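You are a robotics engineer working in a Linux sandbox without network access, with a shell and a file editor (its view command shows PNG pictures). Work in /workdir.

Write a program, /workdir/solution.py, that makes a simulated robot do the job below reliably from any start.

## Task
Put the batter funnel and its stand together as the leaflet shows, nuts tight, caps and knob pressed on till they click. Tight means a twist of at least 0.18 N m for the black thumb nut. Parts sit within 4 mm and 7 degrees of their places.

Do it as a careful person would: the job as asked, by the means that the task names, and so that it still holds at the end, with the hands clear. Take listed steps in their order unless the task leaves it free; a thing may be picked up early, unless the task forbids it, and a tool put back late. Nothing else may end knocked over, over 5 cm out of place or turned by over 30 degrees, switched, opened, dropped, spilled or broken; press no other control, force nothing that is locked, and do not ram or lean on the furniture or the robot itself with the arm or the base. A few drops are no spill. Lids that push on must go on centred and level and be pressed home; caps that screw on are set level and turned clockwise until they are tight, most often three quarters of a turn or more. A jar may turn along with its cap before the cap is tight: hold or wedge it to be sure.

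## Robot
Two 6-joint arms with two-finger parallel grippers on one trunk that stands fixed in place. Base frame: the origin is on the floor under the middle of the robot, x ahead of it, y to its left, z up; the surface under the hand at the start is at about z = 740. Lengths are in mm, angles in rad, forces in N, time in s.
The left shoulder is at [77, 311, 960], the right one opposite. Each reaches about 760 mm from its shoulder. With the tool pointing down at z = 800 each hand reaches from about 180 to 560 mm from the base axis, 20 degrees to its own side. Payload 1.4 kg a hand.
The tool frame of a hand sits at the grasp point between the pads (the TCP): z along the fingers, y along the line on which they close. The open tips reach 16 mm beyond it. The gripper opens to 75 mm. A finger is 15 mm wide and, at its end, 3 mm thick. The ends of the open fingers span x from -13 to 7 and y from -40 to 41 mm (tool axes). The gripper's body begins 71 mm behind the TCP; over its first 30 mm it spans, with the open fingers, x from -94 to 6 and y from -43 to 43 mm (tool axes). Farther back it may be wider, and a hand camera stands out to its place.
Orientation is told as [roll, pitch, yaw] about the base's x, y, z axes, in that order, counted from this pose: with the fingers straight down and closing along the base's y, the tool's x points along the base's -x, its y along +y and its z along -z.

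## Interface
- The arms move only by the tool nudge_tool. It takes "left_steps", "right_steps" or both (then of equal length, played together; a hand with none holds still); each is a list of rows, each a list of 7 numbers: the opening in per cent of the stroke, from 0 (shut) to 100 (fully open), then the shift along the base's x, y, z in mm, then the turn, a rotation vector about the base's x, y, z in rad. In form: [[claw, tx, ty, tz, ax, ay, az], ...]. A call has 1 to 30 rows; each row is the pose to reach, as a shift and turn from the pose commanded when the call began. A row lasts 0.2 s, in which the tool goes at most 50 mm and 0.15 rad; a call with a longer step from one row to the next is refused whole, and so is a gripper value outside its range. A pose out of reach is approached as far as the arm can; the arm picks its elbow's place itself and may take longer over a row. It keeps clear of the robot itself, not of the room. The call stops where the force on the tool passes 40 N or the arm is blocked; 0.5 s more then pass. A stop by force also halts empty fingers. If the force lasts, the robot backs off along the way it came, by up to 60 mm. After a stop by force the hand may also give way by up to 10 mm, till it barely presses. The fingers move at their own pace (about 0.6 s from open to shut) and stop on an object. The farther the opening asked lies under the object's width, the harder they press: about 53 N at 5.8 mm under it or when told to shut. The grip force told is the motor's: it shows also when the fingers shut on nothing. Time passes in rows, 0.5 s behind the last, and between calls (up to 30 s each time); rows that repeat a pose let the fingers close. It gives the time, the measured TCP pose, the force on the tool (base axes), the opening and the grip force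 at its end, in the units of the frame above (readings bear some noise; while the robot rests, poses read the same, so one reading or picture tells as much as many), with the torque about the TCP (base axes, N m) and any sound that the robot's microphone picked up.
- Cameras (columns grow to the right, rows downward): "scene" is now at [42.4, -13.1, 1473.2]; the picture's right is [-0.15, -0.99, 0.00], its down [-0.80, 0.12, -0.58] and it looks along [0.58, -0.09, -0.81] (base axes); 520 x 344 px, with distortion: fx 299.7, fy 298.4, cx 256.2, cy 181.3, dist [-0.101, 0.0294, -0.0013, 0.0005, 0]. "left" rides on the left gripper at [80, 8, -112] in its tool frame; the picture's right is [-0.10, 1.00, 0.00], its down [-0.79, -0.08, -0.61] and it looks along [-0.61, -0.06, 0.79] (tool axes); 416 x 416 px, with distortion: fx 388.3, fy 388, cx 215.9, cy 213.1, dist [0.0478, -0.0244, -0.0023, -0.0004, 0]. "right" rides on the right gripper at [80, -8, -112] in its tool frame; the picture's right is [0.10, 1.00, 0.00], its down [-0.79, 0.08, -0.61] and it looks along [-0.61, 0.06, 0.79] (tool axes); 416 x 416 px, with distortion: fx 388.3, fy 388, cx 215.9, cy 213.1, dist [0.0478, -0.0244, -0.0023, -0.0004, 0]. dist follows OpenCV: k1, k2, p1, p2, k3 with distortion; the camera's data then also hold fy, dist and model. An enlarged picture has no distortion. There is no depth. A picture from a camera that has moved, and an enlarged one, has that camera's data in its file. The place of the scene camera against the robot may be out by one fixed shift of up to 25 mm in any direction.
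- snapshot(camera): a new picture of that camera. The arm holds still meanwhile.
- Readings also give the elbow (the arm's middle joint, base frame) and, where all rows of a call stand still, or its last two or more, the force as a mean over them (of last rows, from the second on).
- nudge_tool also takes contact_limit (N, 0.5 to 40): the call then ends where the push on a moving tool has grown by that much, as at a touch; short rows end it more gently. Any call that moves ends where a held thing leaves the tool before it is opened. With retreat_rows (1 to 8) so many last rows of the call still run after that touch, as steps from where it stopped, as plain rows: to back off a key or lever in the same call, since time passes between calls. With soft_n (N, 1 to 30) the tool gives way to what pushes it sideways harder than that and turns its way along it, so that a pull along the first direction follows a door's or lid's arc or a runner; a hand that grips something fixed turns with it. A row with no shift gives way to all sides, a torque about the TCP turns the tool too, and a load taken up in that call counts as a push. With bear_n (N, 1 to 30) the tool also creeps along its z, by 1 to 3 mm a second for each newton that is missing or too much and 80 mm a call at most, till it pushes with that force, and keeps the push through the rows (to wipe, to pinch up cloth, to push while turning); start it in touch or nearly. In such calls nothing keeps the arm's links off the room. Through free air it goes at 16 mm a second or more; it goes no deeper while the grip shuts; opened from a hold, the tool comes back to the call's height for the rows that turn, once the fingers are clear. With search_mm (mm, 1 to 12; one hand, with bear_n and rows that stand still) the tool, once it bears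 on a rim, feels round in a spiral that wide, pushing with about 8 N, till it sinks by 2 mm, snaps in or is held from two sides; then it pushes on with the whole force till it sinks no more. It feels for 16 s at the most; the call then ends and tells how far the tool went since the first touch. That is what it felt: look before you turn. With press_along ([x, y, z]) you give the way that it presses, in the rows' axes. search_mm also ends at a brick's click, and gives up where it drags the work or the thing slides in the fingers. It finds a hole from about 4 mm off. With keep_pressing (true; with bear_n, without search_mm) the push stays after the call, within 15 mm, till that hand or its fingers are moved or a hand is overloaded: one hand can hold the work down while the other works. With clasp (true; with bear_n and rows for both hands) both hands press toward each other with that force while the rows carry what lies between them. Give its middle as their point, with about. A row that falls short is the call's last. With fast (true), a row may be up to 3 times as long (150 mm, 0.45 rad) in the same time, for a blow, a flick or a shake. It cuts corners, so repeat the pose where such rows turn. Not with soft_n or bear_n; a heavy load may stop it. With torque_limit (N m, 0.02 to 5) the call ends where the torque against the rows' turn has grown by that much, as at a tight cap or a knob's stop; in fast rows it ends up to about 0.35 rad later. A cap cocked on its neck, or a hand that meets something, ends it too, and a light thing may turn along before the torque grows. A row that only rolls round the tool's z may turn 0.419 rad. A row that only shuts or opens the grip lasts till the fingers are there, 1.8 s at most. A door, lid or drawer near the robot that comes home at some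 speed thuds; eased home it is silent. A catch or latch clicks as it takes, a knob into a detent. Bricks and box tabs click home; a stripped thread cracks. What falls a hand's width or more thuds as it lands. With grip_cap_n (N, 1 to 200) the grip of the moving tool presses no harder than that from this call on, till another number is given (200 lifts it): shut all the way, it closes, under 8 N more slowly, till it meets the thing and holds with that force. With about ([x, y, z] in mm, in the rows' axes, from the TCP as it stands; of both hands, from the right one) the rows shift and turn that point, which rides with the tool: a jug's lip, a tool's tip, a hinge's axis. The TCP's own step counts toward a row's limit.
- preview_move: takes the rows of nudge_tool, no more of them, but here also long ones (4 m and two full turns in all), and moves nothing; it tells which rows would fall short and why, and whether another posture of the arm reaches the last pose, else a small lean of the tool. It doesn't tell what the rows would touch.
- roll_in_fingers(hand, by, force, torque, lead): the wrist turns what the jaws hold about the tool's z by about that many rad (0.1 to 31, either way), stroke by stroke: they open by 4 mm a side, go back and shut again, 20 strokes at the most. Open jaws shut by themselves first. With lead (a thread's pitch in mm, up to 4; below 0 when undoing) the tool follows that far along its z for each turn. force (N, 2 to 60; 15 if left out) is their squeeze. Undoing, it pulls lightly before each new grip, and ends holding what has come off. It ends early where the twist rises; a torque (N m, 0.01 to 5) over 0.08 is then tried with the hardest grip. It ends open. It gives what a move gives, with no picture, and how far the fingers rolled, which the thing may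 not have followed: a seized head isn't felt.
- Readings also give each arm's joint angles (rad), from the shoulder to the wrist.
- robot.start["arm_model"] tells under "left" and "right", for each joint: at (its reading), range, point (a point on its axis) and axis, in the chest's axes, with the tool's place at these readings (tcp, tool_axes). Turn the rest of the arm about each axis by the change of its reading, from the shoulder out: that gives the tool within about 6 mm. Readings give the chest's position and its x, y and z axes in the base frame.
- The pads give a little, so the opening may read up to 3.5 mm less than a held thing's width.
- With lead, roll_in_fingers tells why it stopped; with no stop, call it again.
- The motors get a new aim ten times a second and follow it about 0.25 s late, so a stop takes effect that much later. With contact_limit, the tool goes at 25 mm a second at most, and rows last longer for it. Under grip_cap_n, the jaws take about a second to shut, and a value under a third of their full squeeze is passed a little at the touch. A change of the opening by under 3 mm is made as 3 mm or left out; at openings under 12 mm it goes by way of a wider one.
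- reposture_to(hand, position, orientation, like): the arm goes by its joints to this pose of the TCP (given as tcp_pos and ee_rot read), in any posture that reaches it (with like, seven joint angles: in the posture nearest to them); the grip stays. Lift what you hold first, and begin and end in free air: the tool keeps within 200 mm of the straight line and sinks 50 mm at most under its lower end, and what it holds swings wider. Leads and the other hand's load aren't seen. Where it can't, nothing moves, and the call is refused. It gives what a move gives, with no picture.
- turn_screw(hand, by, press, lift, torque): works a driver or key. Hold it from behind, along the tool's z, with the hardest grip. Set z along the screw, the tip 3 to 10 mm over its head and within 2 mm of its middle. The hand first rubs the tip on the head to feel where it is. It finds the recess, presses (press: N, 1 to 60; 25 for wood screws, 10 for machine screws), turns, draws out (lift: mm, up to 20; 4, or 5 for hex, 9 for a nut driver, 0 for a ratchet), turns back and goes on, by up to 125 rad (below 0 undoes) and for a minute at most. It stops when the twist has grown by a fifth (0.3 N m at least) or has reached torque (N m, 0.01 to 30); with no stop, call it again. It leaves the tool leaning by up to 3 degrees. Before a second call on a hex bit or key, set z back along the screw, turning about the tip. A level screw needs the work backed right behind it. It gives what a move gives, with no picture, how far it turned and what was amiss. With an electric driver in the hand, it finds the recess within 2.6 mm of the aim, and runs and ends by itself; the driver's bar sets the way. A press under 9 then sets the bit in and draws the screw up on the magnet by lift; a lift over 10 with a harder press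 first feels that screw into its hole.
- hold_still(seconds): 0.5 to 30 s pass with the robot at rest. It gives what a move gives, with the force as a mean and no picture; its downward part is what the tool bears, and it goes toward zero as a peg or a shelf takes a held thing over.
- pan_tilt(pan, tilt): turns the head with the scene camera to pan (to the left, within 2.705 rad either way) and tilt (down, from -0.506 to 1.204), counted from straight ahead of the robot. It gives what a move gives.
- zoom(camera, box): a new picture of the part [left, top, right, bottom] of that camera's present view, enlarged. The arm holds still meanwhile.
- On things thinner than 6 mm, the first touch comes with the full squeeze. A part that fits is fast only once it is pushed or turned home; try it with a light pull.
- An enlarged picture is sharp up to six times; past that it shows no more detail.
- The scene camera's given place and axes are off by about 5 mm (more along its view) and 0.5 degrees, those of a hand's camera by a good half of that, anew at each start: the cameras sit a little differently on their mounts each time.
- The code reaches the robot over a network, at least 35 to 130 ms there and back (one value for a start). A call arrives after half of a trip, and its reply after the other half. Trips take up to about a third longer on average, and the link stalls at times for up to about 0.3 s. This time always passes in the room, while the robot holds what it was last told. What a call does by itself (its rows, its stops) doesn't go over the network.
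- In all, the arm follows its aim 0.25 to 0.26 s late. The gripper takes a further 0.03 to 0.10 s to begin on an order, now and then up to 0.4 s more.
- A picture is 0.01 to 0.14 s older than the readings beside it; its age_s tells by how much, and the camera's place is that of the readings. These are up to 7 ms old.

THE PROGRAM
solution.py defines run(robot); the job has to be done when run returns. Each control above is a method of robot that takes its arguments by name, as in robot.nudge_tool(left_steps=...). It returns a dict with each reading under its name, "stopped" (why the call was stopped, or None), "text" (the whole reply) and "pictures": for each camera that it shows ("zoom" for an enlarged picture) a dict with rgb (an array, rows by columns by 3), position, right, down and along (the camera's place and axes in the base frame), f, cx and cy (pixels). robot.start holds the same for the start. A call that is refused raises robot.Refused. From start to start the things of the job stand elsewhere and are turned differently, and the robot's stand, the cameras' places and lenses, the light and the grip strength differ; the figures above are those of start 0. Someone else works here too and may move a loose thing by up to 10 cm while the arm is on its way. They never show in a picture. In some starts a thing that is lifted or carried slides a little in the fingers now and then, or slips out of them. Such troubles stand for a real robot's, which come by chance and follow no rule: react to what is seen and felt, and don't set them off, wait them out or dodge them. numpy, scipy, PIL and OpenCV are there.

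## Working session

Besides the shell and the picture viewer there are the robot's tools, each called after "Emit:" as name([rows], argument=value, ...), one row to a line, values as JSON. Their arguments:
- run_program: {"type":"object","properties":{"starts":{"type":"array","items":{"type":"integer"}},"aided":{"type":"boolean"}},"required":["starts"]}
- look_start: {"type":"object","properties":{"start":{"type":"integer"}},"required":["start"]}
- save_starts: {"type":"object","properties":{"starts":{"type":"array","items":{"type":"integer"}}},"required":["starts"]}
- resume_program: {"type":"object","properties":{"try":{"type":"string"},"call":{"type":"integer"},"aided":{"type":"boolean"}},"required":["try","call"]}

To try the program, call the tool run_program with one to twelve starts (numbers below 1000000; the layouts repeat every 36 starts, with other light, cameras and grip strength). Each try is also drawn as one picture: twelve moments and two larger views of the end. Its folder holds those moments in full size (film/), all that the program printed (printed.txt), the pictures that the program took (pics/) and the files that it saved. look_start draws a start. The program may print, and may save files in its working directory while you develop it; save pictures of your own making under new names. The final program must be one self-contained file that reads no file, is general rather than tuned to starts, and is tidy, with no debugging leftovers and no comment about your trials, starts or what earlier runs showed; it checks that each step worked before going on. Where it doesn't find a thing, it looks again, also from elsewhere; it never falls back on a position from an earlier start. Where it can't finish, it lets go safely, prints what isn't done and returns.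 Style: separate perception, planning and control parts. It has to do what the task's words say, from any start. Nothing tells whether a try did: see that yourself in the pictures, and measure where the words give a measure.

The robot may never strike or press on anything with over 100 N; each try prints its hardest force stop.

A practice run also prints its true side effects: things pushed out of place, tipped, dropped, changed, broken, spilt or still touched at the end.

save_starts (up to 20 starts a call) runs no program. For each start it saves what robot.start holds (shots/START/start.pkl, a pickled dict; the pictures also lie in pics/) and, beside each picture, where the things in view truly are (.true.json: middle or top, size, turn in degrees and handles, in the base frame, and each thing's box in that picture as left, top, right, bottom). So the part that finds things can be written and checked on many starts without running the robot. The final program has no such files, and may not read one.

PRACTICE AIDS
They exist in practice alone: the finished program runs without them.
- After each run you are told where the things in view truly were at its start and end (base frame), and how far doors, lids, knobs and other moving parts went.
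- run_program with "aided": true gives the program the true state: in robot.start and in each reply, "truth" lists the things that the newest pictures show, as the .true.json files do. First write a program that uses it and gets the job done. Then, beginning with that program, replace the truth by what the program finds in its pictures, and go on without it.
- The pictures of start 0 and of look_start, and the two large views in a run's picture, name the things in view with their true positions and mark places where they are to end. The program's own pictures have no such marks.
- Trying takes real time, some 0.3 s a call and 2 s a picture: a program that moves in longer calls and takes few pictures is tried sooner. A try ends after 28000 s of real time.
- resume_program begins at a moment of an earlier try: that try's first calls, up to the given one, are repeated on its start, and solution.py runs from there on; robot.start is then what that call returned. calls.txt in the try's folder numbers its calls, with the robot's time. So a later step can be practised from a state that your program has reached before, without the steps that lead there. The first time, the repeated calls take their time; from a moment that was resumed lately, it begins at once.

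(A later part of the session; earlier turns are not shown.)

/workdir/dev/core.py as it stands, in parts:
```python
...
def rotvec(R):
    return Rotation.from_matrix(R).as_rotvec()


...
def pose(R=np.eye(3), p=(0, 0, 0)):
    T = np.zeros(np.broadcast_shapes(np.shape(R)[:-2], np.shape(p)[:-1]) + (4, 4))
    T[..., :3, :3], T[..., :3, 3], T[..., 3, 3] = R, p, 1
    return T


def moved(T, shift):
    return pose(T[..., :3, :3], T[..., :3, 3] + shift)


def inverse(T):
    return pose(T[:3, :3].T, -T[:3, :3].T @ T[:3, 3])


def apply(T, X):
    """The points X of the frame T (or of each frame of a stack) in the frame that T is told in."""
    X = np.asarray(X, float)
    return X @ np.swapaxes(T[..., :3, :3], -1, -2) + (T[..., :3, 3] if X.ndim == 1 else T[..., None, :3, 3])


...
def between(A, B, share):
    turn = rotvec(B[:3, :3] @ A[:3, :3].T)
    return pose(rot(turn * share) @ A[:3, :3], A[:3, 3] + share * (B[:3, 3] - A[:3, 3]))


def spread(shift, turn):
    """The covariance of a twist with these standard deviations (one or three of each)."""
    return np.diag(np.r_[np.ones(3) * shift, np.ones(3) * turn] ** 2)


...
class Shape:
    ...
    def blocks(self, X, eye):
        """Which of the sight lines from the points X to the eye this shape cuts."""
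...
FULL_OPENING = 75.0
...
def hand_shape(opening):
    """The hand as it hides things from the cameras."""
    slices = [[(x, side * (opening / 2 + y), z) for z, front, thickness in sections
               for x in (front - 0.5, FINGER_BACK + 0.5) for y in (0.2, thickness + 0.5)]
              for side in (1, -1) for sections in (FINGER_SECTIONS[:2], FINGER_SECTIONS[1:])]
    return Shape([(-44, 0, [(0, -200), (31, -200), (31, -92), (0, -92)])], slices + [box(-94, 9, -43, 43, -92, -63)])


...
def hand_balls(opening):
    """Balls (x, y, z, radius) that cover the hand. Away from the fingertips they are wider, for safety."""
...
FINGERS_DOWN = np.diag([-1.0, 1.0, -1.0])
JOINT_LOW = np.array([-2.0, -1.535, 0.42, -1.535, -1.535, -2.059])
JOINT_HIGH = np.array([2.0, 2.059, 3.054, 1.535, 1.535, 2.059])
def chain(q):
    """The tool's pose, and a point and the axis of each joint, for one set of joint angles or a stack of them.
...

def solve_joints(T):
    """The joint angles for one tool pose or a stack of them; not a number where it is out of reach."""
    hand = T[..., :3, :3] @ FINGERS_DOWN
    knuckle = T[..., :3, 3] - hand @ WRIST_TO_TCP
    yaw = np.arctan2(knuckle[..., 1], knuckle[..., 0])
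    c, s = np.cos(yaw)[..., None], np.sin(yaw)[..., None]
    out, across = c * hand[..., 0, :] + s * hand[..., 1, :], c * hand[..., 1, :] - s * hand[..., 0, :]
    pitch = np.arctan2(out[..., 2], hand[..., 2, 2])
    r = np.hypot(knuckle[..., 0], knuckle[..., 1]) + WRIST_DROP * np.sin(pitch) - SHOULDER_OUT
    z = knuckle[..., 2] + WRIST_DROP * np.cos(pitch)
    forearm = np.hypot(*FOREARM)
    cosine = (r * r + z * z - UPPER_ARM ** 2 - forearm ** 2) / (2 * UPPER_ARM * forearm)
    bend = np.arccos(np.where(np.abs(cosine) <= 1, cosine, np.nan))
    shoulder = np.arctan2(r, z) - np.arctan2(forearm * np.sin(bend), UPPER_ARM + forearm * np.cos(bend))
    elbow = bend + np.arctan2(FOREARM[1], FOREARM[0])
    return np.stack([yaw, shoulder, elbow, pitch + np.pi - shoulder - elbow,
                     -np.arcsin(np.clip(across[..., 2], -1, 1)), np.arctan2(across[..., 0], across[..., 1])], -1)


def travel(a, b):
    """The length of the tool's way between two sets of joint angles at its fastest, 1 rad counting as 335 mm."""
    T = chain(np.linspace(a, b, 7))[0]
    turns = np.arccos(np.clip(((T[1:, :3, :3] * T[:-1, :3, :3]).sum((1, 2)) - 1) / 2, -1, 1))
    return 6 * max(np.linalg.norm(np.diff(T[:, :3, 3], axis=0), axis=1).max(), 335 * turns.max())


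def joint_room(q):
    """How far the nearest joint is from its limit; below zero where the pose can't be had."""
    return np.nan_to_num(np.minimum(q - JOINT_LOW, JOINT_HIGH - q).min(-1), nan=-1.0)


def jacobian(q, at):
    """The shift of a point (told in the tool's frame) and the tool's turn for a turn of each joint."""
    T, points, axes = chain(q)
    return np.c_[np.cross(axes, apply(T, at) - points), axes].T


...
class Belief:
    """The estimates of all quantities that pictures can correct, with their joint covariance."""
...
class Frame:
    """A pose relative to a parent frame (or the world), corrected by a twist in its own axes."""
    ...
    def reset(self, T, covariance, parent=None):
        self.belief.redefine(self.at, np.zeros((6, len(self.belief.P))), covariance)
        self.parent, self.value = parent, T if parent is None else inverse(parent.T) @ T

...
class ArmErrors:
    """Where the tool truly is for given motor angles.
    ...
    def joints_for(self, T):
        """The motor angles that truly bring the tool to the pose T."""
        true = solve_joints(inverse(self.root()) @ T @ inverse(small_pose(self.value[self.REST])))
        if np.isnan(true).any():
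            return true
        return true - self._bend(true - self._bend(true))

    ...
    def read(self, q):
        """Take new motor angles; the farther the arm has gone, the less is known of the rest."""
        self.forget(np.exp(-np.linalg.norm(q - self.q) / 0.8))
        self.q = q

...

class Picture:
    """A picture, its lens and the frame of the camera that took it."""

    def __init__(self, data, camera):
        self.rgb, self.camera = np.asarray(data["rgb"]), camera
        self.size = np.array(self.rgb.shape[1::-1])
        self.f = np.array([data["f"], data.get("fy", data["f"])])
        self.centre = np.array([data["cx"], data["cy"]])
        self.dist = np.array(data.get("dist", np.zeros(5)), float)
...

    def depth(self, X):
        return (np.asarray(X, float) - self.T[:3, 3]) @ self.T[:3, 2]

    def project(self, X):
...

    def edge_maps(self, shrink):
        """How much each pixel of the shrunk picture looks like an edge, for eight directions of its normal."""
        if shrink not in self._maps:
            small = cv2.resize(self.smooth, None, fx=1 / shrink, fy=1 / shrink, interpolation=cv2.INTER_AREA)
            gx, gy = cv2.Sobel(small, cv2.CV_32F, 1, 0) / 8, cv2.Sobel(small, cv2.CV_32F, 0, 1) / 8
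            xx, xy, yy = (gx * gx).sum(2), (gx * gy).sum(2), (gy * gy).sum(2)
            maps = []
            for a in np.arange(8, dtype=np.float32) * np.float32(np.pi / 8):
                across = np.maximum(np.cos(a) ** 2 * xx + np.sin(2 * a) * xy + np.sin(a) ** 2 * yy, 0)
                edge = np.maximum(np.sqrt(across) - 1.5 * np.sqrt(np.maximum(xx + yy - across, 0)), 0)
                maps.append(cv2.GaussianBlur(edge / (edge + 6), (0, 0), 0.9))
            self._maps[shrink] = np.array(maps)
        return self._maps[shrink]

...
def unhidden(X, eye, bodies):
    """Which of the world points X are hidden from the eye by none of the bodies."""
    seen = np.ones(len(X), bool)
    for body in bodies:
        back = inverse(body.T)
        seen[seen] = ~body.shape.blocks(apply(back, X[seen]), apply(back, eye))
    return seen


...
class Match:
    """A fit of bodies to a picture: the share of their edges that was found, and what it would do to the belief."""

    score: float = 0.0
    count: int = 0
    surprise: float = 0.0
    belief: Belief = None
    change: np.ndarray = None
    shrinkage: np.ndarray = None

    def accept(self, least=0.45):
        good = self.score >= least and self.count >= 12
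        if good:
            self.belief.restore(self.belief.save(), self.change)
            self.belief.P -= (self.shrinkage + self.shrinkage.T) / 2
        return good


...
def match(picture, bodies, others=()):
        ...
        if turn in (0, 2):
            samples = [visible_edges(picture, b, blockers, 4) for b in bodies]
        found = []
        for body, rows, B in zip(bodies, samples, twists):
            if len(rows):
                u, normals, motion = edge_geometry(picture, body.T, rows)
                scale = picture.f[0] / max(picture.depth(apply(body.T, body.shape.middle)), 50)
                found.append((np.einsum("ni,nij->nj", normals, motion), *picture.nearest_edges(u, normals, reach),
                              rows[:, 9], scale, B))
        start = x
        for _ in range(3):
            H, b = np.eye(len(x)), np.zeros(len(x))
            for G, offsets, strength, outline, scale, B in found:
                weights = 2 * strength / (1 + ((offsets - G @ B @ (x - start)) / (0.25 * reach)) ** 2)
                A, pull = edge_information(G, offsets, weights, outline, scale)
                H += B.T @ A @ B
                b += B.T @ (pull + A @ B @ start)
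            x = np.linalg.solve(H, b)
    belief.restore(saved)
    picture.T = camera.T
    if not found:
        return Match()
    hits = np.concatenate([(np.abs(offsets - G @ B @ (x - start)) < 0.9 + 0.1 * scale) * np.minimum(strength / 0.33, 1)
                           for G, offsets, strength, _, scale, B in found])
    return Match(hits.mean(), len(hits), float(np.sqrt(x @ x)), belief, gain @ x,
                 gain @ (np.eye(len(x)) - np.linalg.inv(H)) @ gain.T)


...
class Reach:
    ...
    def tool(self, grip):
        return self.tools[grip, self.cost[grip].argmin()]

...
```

```bash
cd /workdir; cat > src/h_control.py <<'E'
# ======================================================================================
# Control: the robot, its hands and cameras
# ======================================================================================

ARM_FOOT = {"left": np.array([60.0, 300.0, 0.0]), "right": np.array([60.0, -300.0, 0.0])}
JOINT_FRICTION = np.array([5.0, 16.0, 10.0, 8.5, 6.0, 7.5]) / 1000
JOINT_STIFFNESS = np.array([80.0, 80.0, 80.0, 10.0, 10.0, 10.0])


class Trouble(Exception):
    """A move or a step went otherwise than planned."""


def camera_pose(data):
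    U, _, V = np.linalg.svd(np.array([data["right"], data["down"], data["along"]]).T)
    return pose(U @ V, data["position"])


def zoom_box(view, points, margin, least=70):
    """The part of a camera's view, of the view's own proportions, that shows these points with a margin (mm)."""
    u = view.project(points)
    span = np.ptp(u, axis=0) + 2 * margin * view.f[0] / max(np.mean(view.depth(points)), 60)
    size = view.size * np.clip((span / view.size).max(), least / view.size[0], 1)
    corner = np.clip((u.min(0) + u.max(0) - size) / 2, 0, view.size - size)
    return None if size[0] > 0.85 * view.size[0] else np.r_[corner, corner + size]


def eased(length, top=46.0):
    """The shares of a way that rows reach which start and end slowly."""
    for count in itertools.count(1):
        k = np.arange(count)
        steps = np.minimum(np.minimum(14 + 16 * k, 7 + 13 * k[::-1]), top)
        if steps.sum() >= length:
            return np.cumsum(steps) / steps.sum()


class Hand:
    """One arm with its gripper and camera. Its moves are told as true poses of the tool in the world.

    The joints are springs with friction: each one trails its aim by its friction, on the side it came from.
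    """

    def __init__(self, rig, side):
        self.rig, self.side = rig, side
        self.foot = ARM_FOOT[side] + rig.reply["chest position"]
        self.tool = ArmErrors(rig.belief, rig.base, self.foot, self.joints_read())
        self.lens = rig.reply["pictures"][side]
        self.mounts = [inverse(self.pose_read()) @ camera_pose(self.lens)]
        self.camera = Frame(rig.belief, self.mounts[0], spread(3.0, 0.005), self.tool)
        self.aim = self.tool.q
        self.friction = JOINT_FRICTION
        self.opening = FULL_OPENING
        self.load = None

    def pose_read(self):
        reply = self.rig.reply
        return pose(Rotation.from_euler("xyz", reply[self.side + "_ee_rot"]).as_matrix() @ FINGERS_DOWN,
                    reply[self.side + "_tcp_pos"])

    def joints_read(self):
        return solve_joints(moved(self.pose_read(), -self.foot), clip=True)

    @property
    def T(self):
        return self.tool.T

    @property
    def width(self):
        return self.rig.reply[self.side + "_grip_width"]

    @property
    def shape(self):
        return hand_shape(round(self.width))

    def balls(self):
        """Balls that cover the hand and what it holds."""
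        balls = hand_balls(round(self.width))
        if self.load is None:
            return balls
        skin = apply(self.load.value, self.load.shape.skin[::len(self.load.shape.skin) // 180 + 1])
        return np.vstack([balls, np.c_[skin, np.ones(len(skin))]])

    def view(self):
        return Lens(self.lens, self.camera)

    def picture(self, box=None):
        data = self.rig.photograph(self.side, box)
        seen = camera_pose(data)
        if len(self.mounts) < 12:
            self.mounts.append(inverse(self.pose_read()) @ seen)
        mount = pose(Rotation.from_matrix([m[:3, :3] for m in self.mounts]).mean().as_matrix(),
                     np.mean(self.mounts, 0)[:3, 3])
        self.tool.read(solve_joints(moved(seen @ inverse(mount), -self.foot), clip=True))
        return Picture(data, self.camera)

    def play(self, aims, **options):
        """Send the motors through these aims, a row for each, or more where they lie far apart."""
        rows, last = [], self.aim
        for q in aims:
            if not joint_room(q) > -0.03:
                raise Trouble("a pose is out of reach")
            rows += list(np.linspace(last, q, int(travel(last, q) / 48) + 2)[1:])
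            last = q
        for first in range(0, len(rows), 30):
            start, batch = chain(self.aim)[0], np.array(rows[first:first + 30])
            steps = [[self.opening / FULL_OPENING * 100, *(T[:3, 3] - start[:3, 3]),
                      *rotvec(T[:3, :3] @ start[:3, :3].T)] for T in chain(batch)[0]]
            reply = self.rig.call("nudge_tool", **{self.side + "_steps": np.array(steps).tolist()}, **options)
            self.aim = self.tool.q if reply["stopped"] else batch[-1]
            if reply["stopped"]:
                raise Trouble(reply["stopped"])

    def follow(self, path, free=True):
        """Go through these motor angles, leading each joint by its friction. Free moves tell what the lead is."""
        q0, lead = self.tool.q, self.aim - self.tool.q
        aims, way, last, turned_at = [], np.zeros(6), q0, q0
        for q in path:
            going = np.abs(q - last) > 0.0008
            turned_at = np.where(going & (np.sign(q - last) != way), last, turned_at)
            way, last = np.where(going, np.sign(q - last), way), np.where(going, q, last)
            aims.append(np.clip(q + np.where(way != 0, way * self.friction, lead), JOINT_LOW - 0.02, JOINT_HIGH + 0.02))
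        self.play(aims)
        trace('follow', self.side, free, q0, lead, way, path[-1], self.aim, self.tool.q, len(path))  #DEV
        if free:
            q = self.tool.q
            turned_back = (way * lead < -0.8 * self.friction) & (np.abs(q - q0).max() < 0.15)
            self.friction = np.clip(self.friction - 0.15 * turned_back * way * (q - path[-1]),
                                    0.4 * JOINT_FRICTION, 2 * JOINT_FRICTION)
            self.aim = q + np.where(way * (q - turned_at) > 0.003, way * self.friction,
                                    np.clip(self.aim - q, -self.friction, self.friction))

    def travel_through(self, corners):
        path, last = [], self.tool.q
        for q in corners:
            path += list(last + eased(travel(last, q))[:, None] * (q - last))
            last = q
        self.follow(path)

    def slide(self, poses, step=14.0, free=True):
        """Go in straight lines through these poses."""
        path, last = [], self.T
        for T in poses:
            length = max(np.linalg.norm(T[:3, 3] - last[:3, 3]), 200 * np.linalg.norm(rotvec(T[:3, :3] @ last[:3, :3].T)))
            path += [self.tool.joints_for(between(last, T, share))
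                     for share in np.linspace(0, 1, int(length / step) + 2)[1:]]
            last = T
        self.follow(path, free)

    def offset(self, goal, point):
        """The shift of a point of the tool and the tool's turn that lead to the goal."""
        return np.r_[apply(goal, point) - apply(self.T, point), rotvec(goal[:3, :3] @ self.T[:3, :3].T)]

    def nudge(self, goal, point, weights, free=True):
        """One small step toward the goal, made by those joints that will carry it out most surely."""
        q, lead = self.tool.q, self.aim - self.tool.q
        root = np.kron(np.eye(2), self.tool.root()[:3, :3])
        J, wanted = weights[:, None] * (root @ jacobian(q, point)), weights * self.offset(goal, point)
        best = (np.inf, None)
        for used in itertools.product((0, 1), repeat=6):
            step = np.linalg.solve((J * used).T @ (J * used) + 25 * np.eye(6), (J * used).T @ wanted)
            doubt = (0.0007 + 0.13 * np.abs(np.sign(step) * self.friction - lead)) * used
            cost = ((J @ step - wanted) ** 2).sum() + ((J * doubt) ** 2).sum()
            if cost < best[0]:
                best = (cost, step)
        self.follow([q + best[1]], free)

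    def steer(self, goal, point, lever, tolerance, tries=5):
        """Bring a point of the tool to where the goal has it; a turn counts as a shift at the lever's length."""
        weights = np.array([1, 1, 0.4, lever, lever, lever])
        for _ in range(tries):
            if np.linalg.norm(weights * self.offset(goal, point)) < tolerance:
                break
            self.nudge(goal, point, weights)
        trace('steer', self.side, self.offset(goal, point) * [1, 1, 1, 1e3, 1e3, 1e3], _)  #DEV

    def give_for(self, force, point, torque=(0, 0, 0)):
        """How far the aims must lie beyond the joints for the tool to press with a force (N) and a torque (N m)."""
        R = self.tool.root()[:3, :3]
        return jacobian(self.tool.q, point).T @ np.r_[force @ R / 1000, torque @ R] / JOINT_STIFFNESS

    def press(self, force, point, rows=4):
        """Press with a point of the tool, rising to this force."""
        give = self.give_for(force, point)
        self.play([self.tool.q + share * give for share in [*np.linspace(0, 1, rows + 1)[1:], 1]])

    def relax(self):
        self.play([self.tool.q])

    def open(self, width):
        self.opening = min(width, FULL_OPENING)
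        self.play([self.aim])

    def shut(self, squeeze):
        self.opening = 0.0
        self.play([self.aim], grip_cap_n=squeeze if squeeze < 50 else 200)


class Rig:
    """The robot: its latest readings, the belief about it, its head and hands."""

    def __init__(self, robot):
        self.robot, self.reply = robot, robot.start
        self.belief = Belief()
        self.base = Frame(self.belief, np.eye(4), np.zeros((6, 6)))
        self.head = Frame(self.belief, np.eye(4), np.zeros((6, 6)), self.base)
        self.lens = robot.start["pictures"]["scene"]
        self.hands = [Hand(self, side) for side in ARM_FOOT]

    def other(self, hand):
        return self.hands[hand is self.hands[0]]

    def call(self, name, **arguments):
        try:
            self.reply = getattr(self.robot, name)(**arguments)
        except self.robot.Refused as refusal:
            raise Trouble(f"the robot refused: {refusal}") from refusal
        for hand in self.hands:
            hand.tool.read(hand.joints_read())
        return self.reply

    def photograph(self, camera, box=None):
        if box is None:
            return self.robot.snapshot(camera=camera)["pictures"][camera]
        return self.robot.zoom(camera=camera, box=[int(v) for v in box])["pictures"]["zoom"]

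    def turn_head(self, pan, tilt):
        self.call("pan_tilt", pan=float(pan), tilt=float(tilt))
        data = self.photograph("scene")
        self.head.reset(self.base.T @ camera_pose(data), spread(14.0, 0.01), self.base)
        return Picture(data, self.head)

    def view(self):
        return Lens(self.lens, self.head)

    def picture(self, box=None):
        return Picture(self.photograph("scene", box), self.head)
E
python3 - <<'E'
p='/workdir/src/c_kinematics.py'; s=open(p).read()
s=s.replace("def solve_joints(T):","def solve_joints(T, clip=False):")
s=s.replace("bend = np.arccos(np.where(np.abs(cosine) <= 1, cosine, np.nan))","bend = np.arccos(np.where(np.abs(cosine) <= 1, cosine, np.sign(cosine) if clip else np.nan))")
s=s.replace("not a number where it is out of reach.","unless clipped, not a number where out of reach.")
open(p,'w').write(s)

p='/workdir/src/e_matching.py'; s=open(p).read()
a=s.index('class Picture:'); b=s.index('    def depth(self, X):')
s=s[:a]+'''class Lens:
    """How a camera, in the place where it is believed to be, maps the world to pixels."""

    def __init__(self, data, camera):
        self.camera, self.T = camera, camera.T
        self.size = np.array(np.shape(data["rgb"])[1::-1])
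        self.f = np.array([data["f"], data.get("fy", data["f"])])
        self.centre = np.array([data["cx"], data["cy"]])
        self.dist = np.array(data.get("dist", np.zeros(5)), float)

'''+s[b:]
s=s.replace('''    def edge_maps(self, shrink):''','''
class Picture(Lens):
    def __init__(self, data, camera):
        super().__init__(data, camera)
        self.rgb = np.asarray(data["rgb"])
        self.tones = (np.sqrt(self.rgb / np.float32(np.percentile(self.rgb, 98) + 20)) * 200).astype(np.float32)
        self.smooth = cv2.GaussianBlur(self.tones, (0, 0), 0.8)
        self._maps = {}

    def edge_maps(self, shrink):''')
s=s.replace('''    for body in bodies:
        back = inverse(body.T)
        seen[seen] = ~body.shape.blocks(apply(back, X[seen]), apply(back, eye))
''','''    if len(X):
        low, high = np.minimum(X.min(0), eye), np.maximum(X.max(0), eye)
        for body in bodies:
            corners = apply(body.T, body.shape.corners)
            if (corners.max(0) > low).all() and (corners.min(0) < high).all():
                back = inverse(body.T)
                seen[seen] = ~body.shape.blocks(apply(back, X[seen]), apply(back, eye))
''')
s=s.replace('''    shrinkage: np.ndarray = None

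''','''    shrinkage: np.ndarray = None
    hits: dict = field(default_factory=dict)

    def score_of(self, body):
        hits = self.hits.get(body, ())
        return np.mean(hits) if len(hits) >= 12 else 0.0

''')
s=s.replace('''                              rows[:, 9], scale, B))''','''                              rows[:, 9], scale, B, body))''')
s=s.replace("for G, offsets, strength, outline, scale, B in found:","for G, offsets, strength, outline, scale, B, _ in found:")
a=s.index('    hits = np.concatenate([(np.abs')
s=s[:a]+'''    hits = {body: (np.abs(offsets - G @ B @ (x - start)) < 0.9 + 0.1 * scale) * np.minimum(strength / 0.33, 1)
            for G, offsets, strength, _, scale, B, body in found}
    every = np.concatenate(list(hits.values()))
    return Match(every.mean(), len(every), float(np.sqrt(x @ x)), belief, gain @ x,
                 gain @ (np.eye(len(x)) - np.linalg.inv(H)) @ gain.T, hits)
'''
open(p,'w').write(s)
E
cat > build.py <<'E'
import glob,sys
src='\n\n'.join(open(f).read().rstrip('\n')+'\n' for f in sorted(glob.glob('/workdir/src/*.py')))
open('/workdir/dev/core.py','w').write('def trace(*a): pass\n'+src)
final=''.join(l for l in src.splitlines(True) if not l.rstrip().endswith('#DEV'))
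compile(final,'final','exec')
open('/workdir/dev/final.py','w').write(final)
if 'final' in sys.argv: open('/workdir/solution.py','w').write(final)
print(len(final.splitlines()),'lines')
E
python3 build.py; cat runs/007_start6/calls.txt | head -5; cat solution.py
```

```text
1363 lines
1 2.2 s nudge_tool
2 5.0 s nudge_tool
3 6.1 s pan_tilt
4 6.2 s snapshot
5 9.2 s nudge_tool
import sys
sys.path.insert(0,'/workdir/dev')
from exp1 import *
def run(robot):
    caps=[t['centre'][0] for t in robot.start['truth'] if t['name']=='leg cap']
    if 593 in caps: return mechanics(robot)
    geometry(robot,(lambda t:True) if 613 in caps else (lambda t:t['tilt']>0))
```

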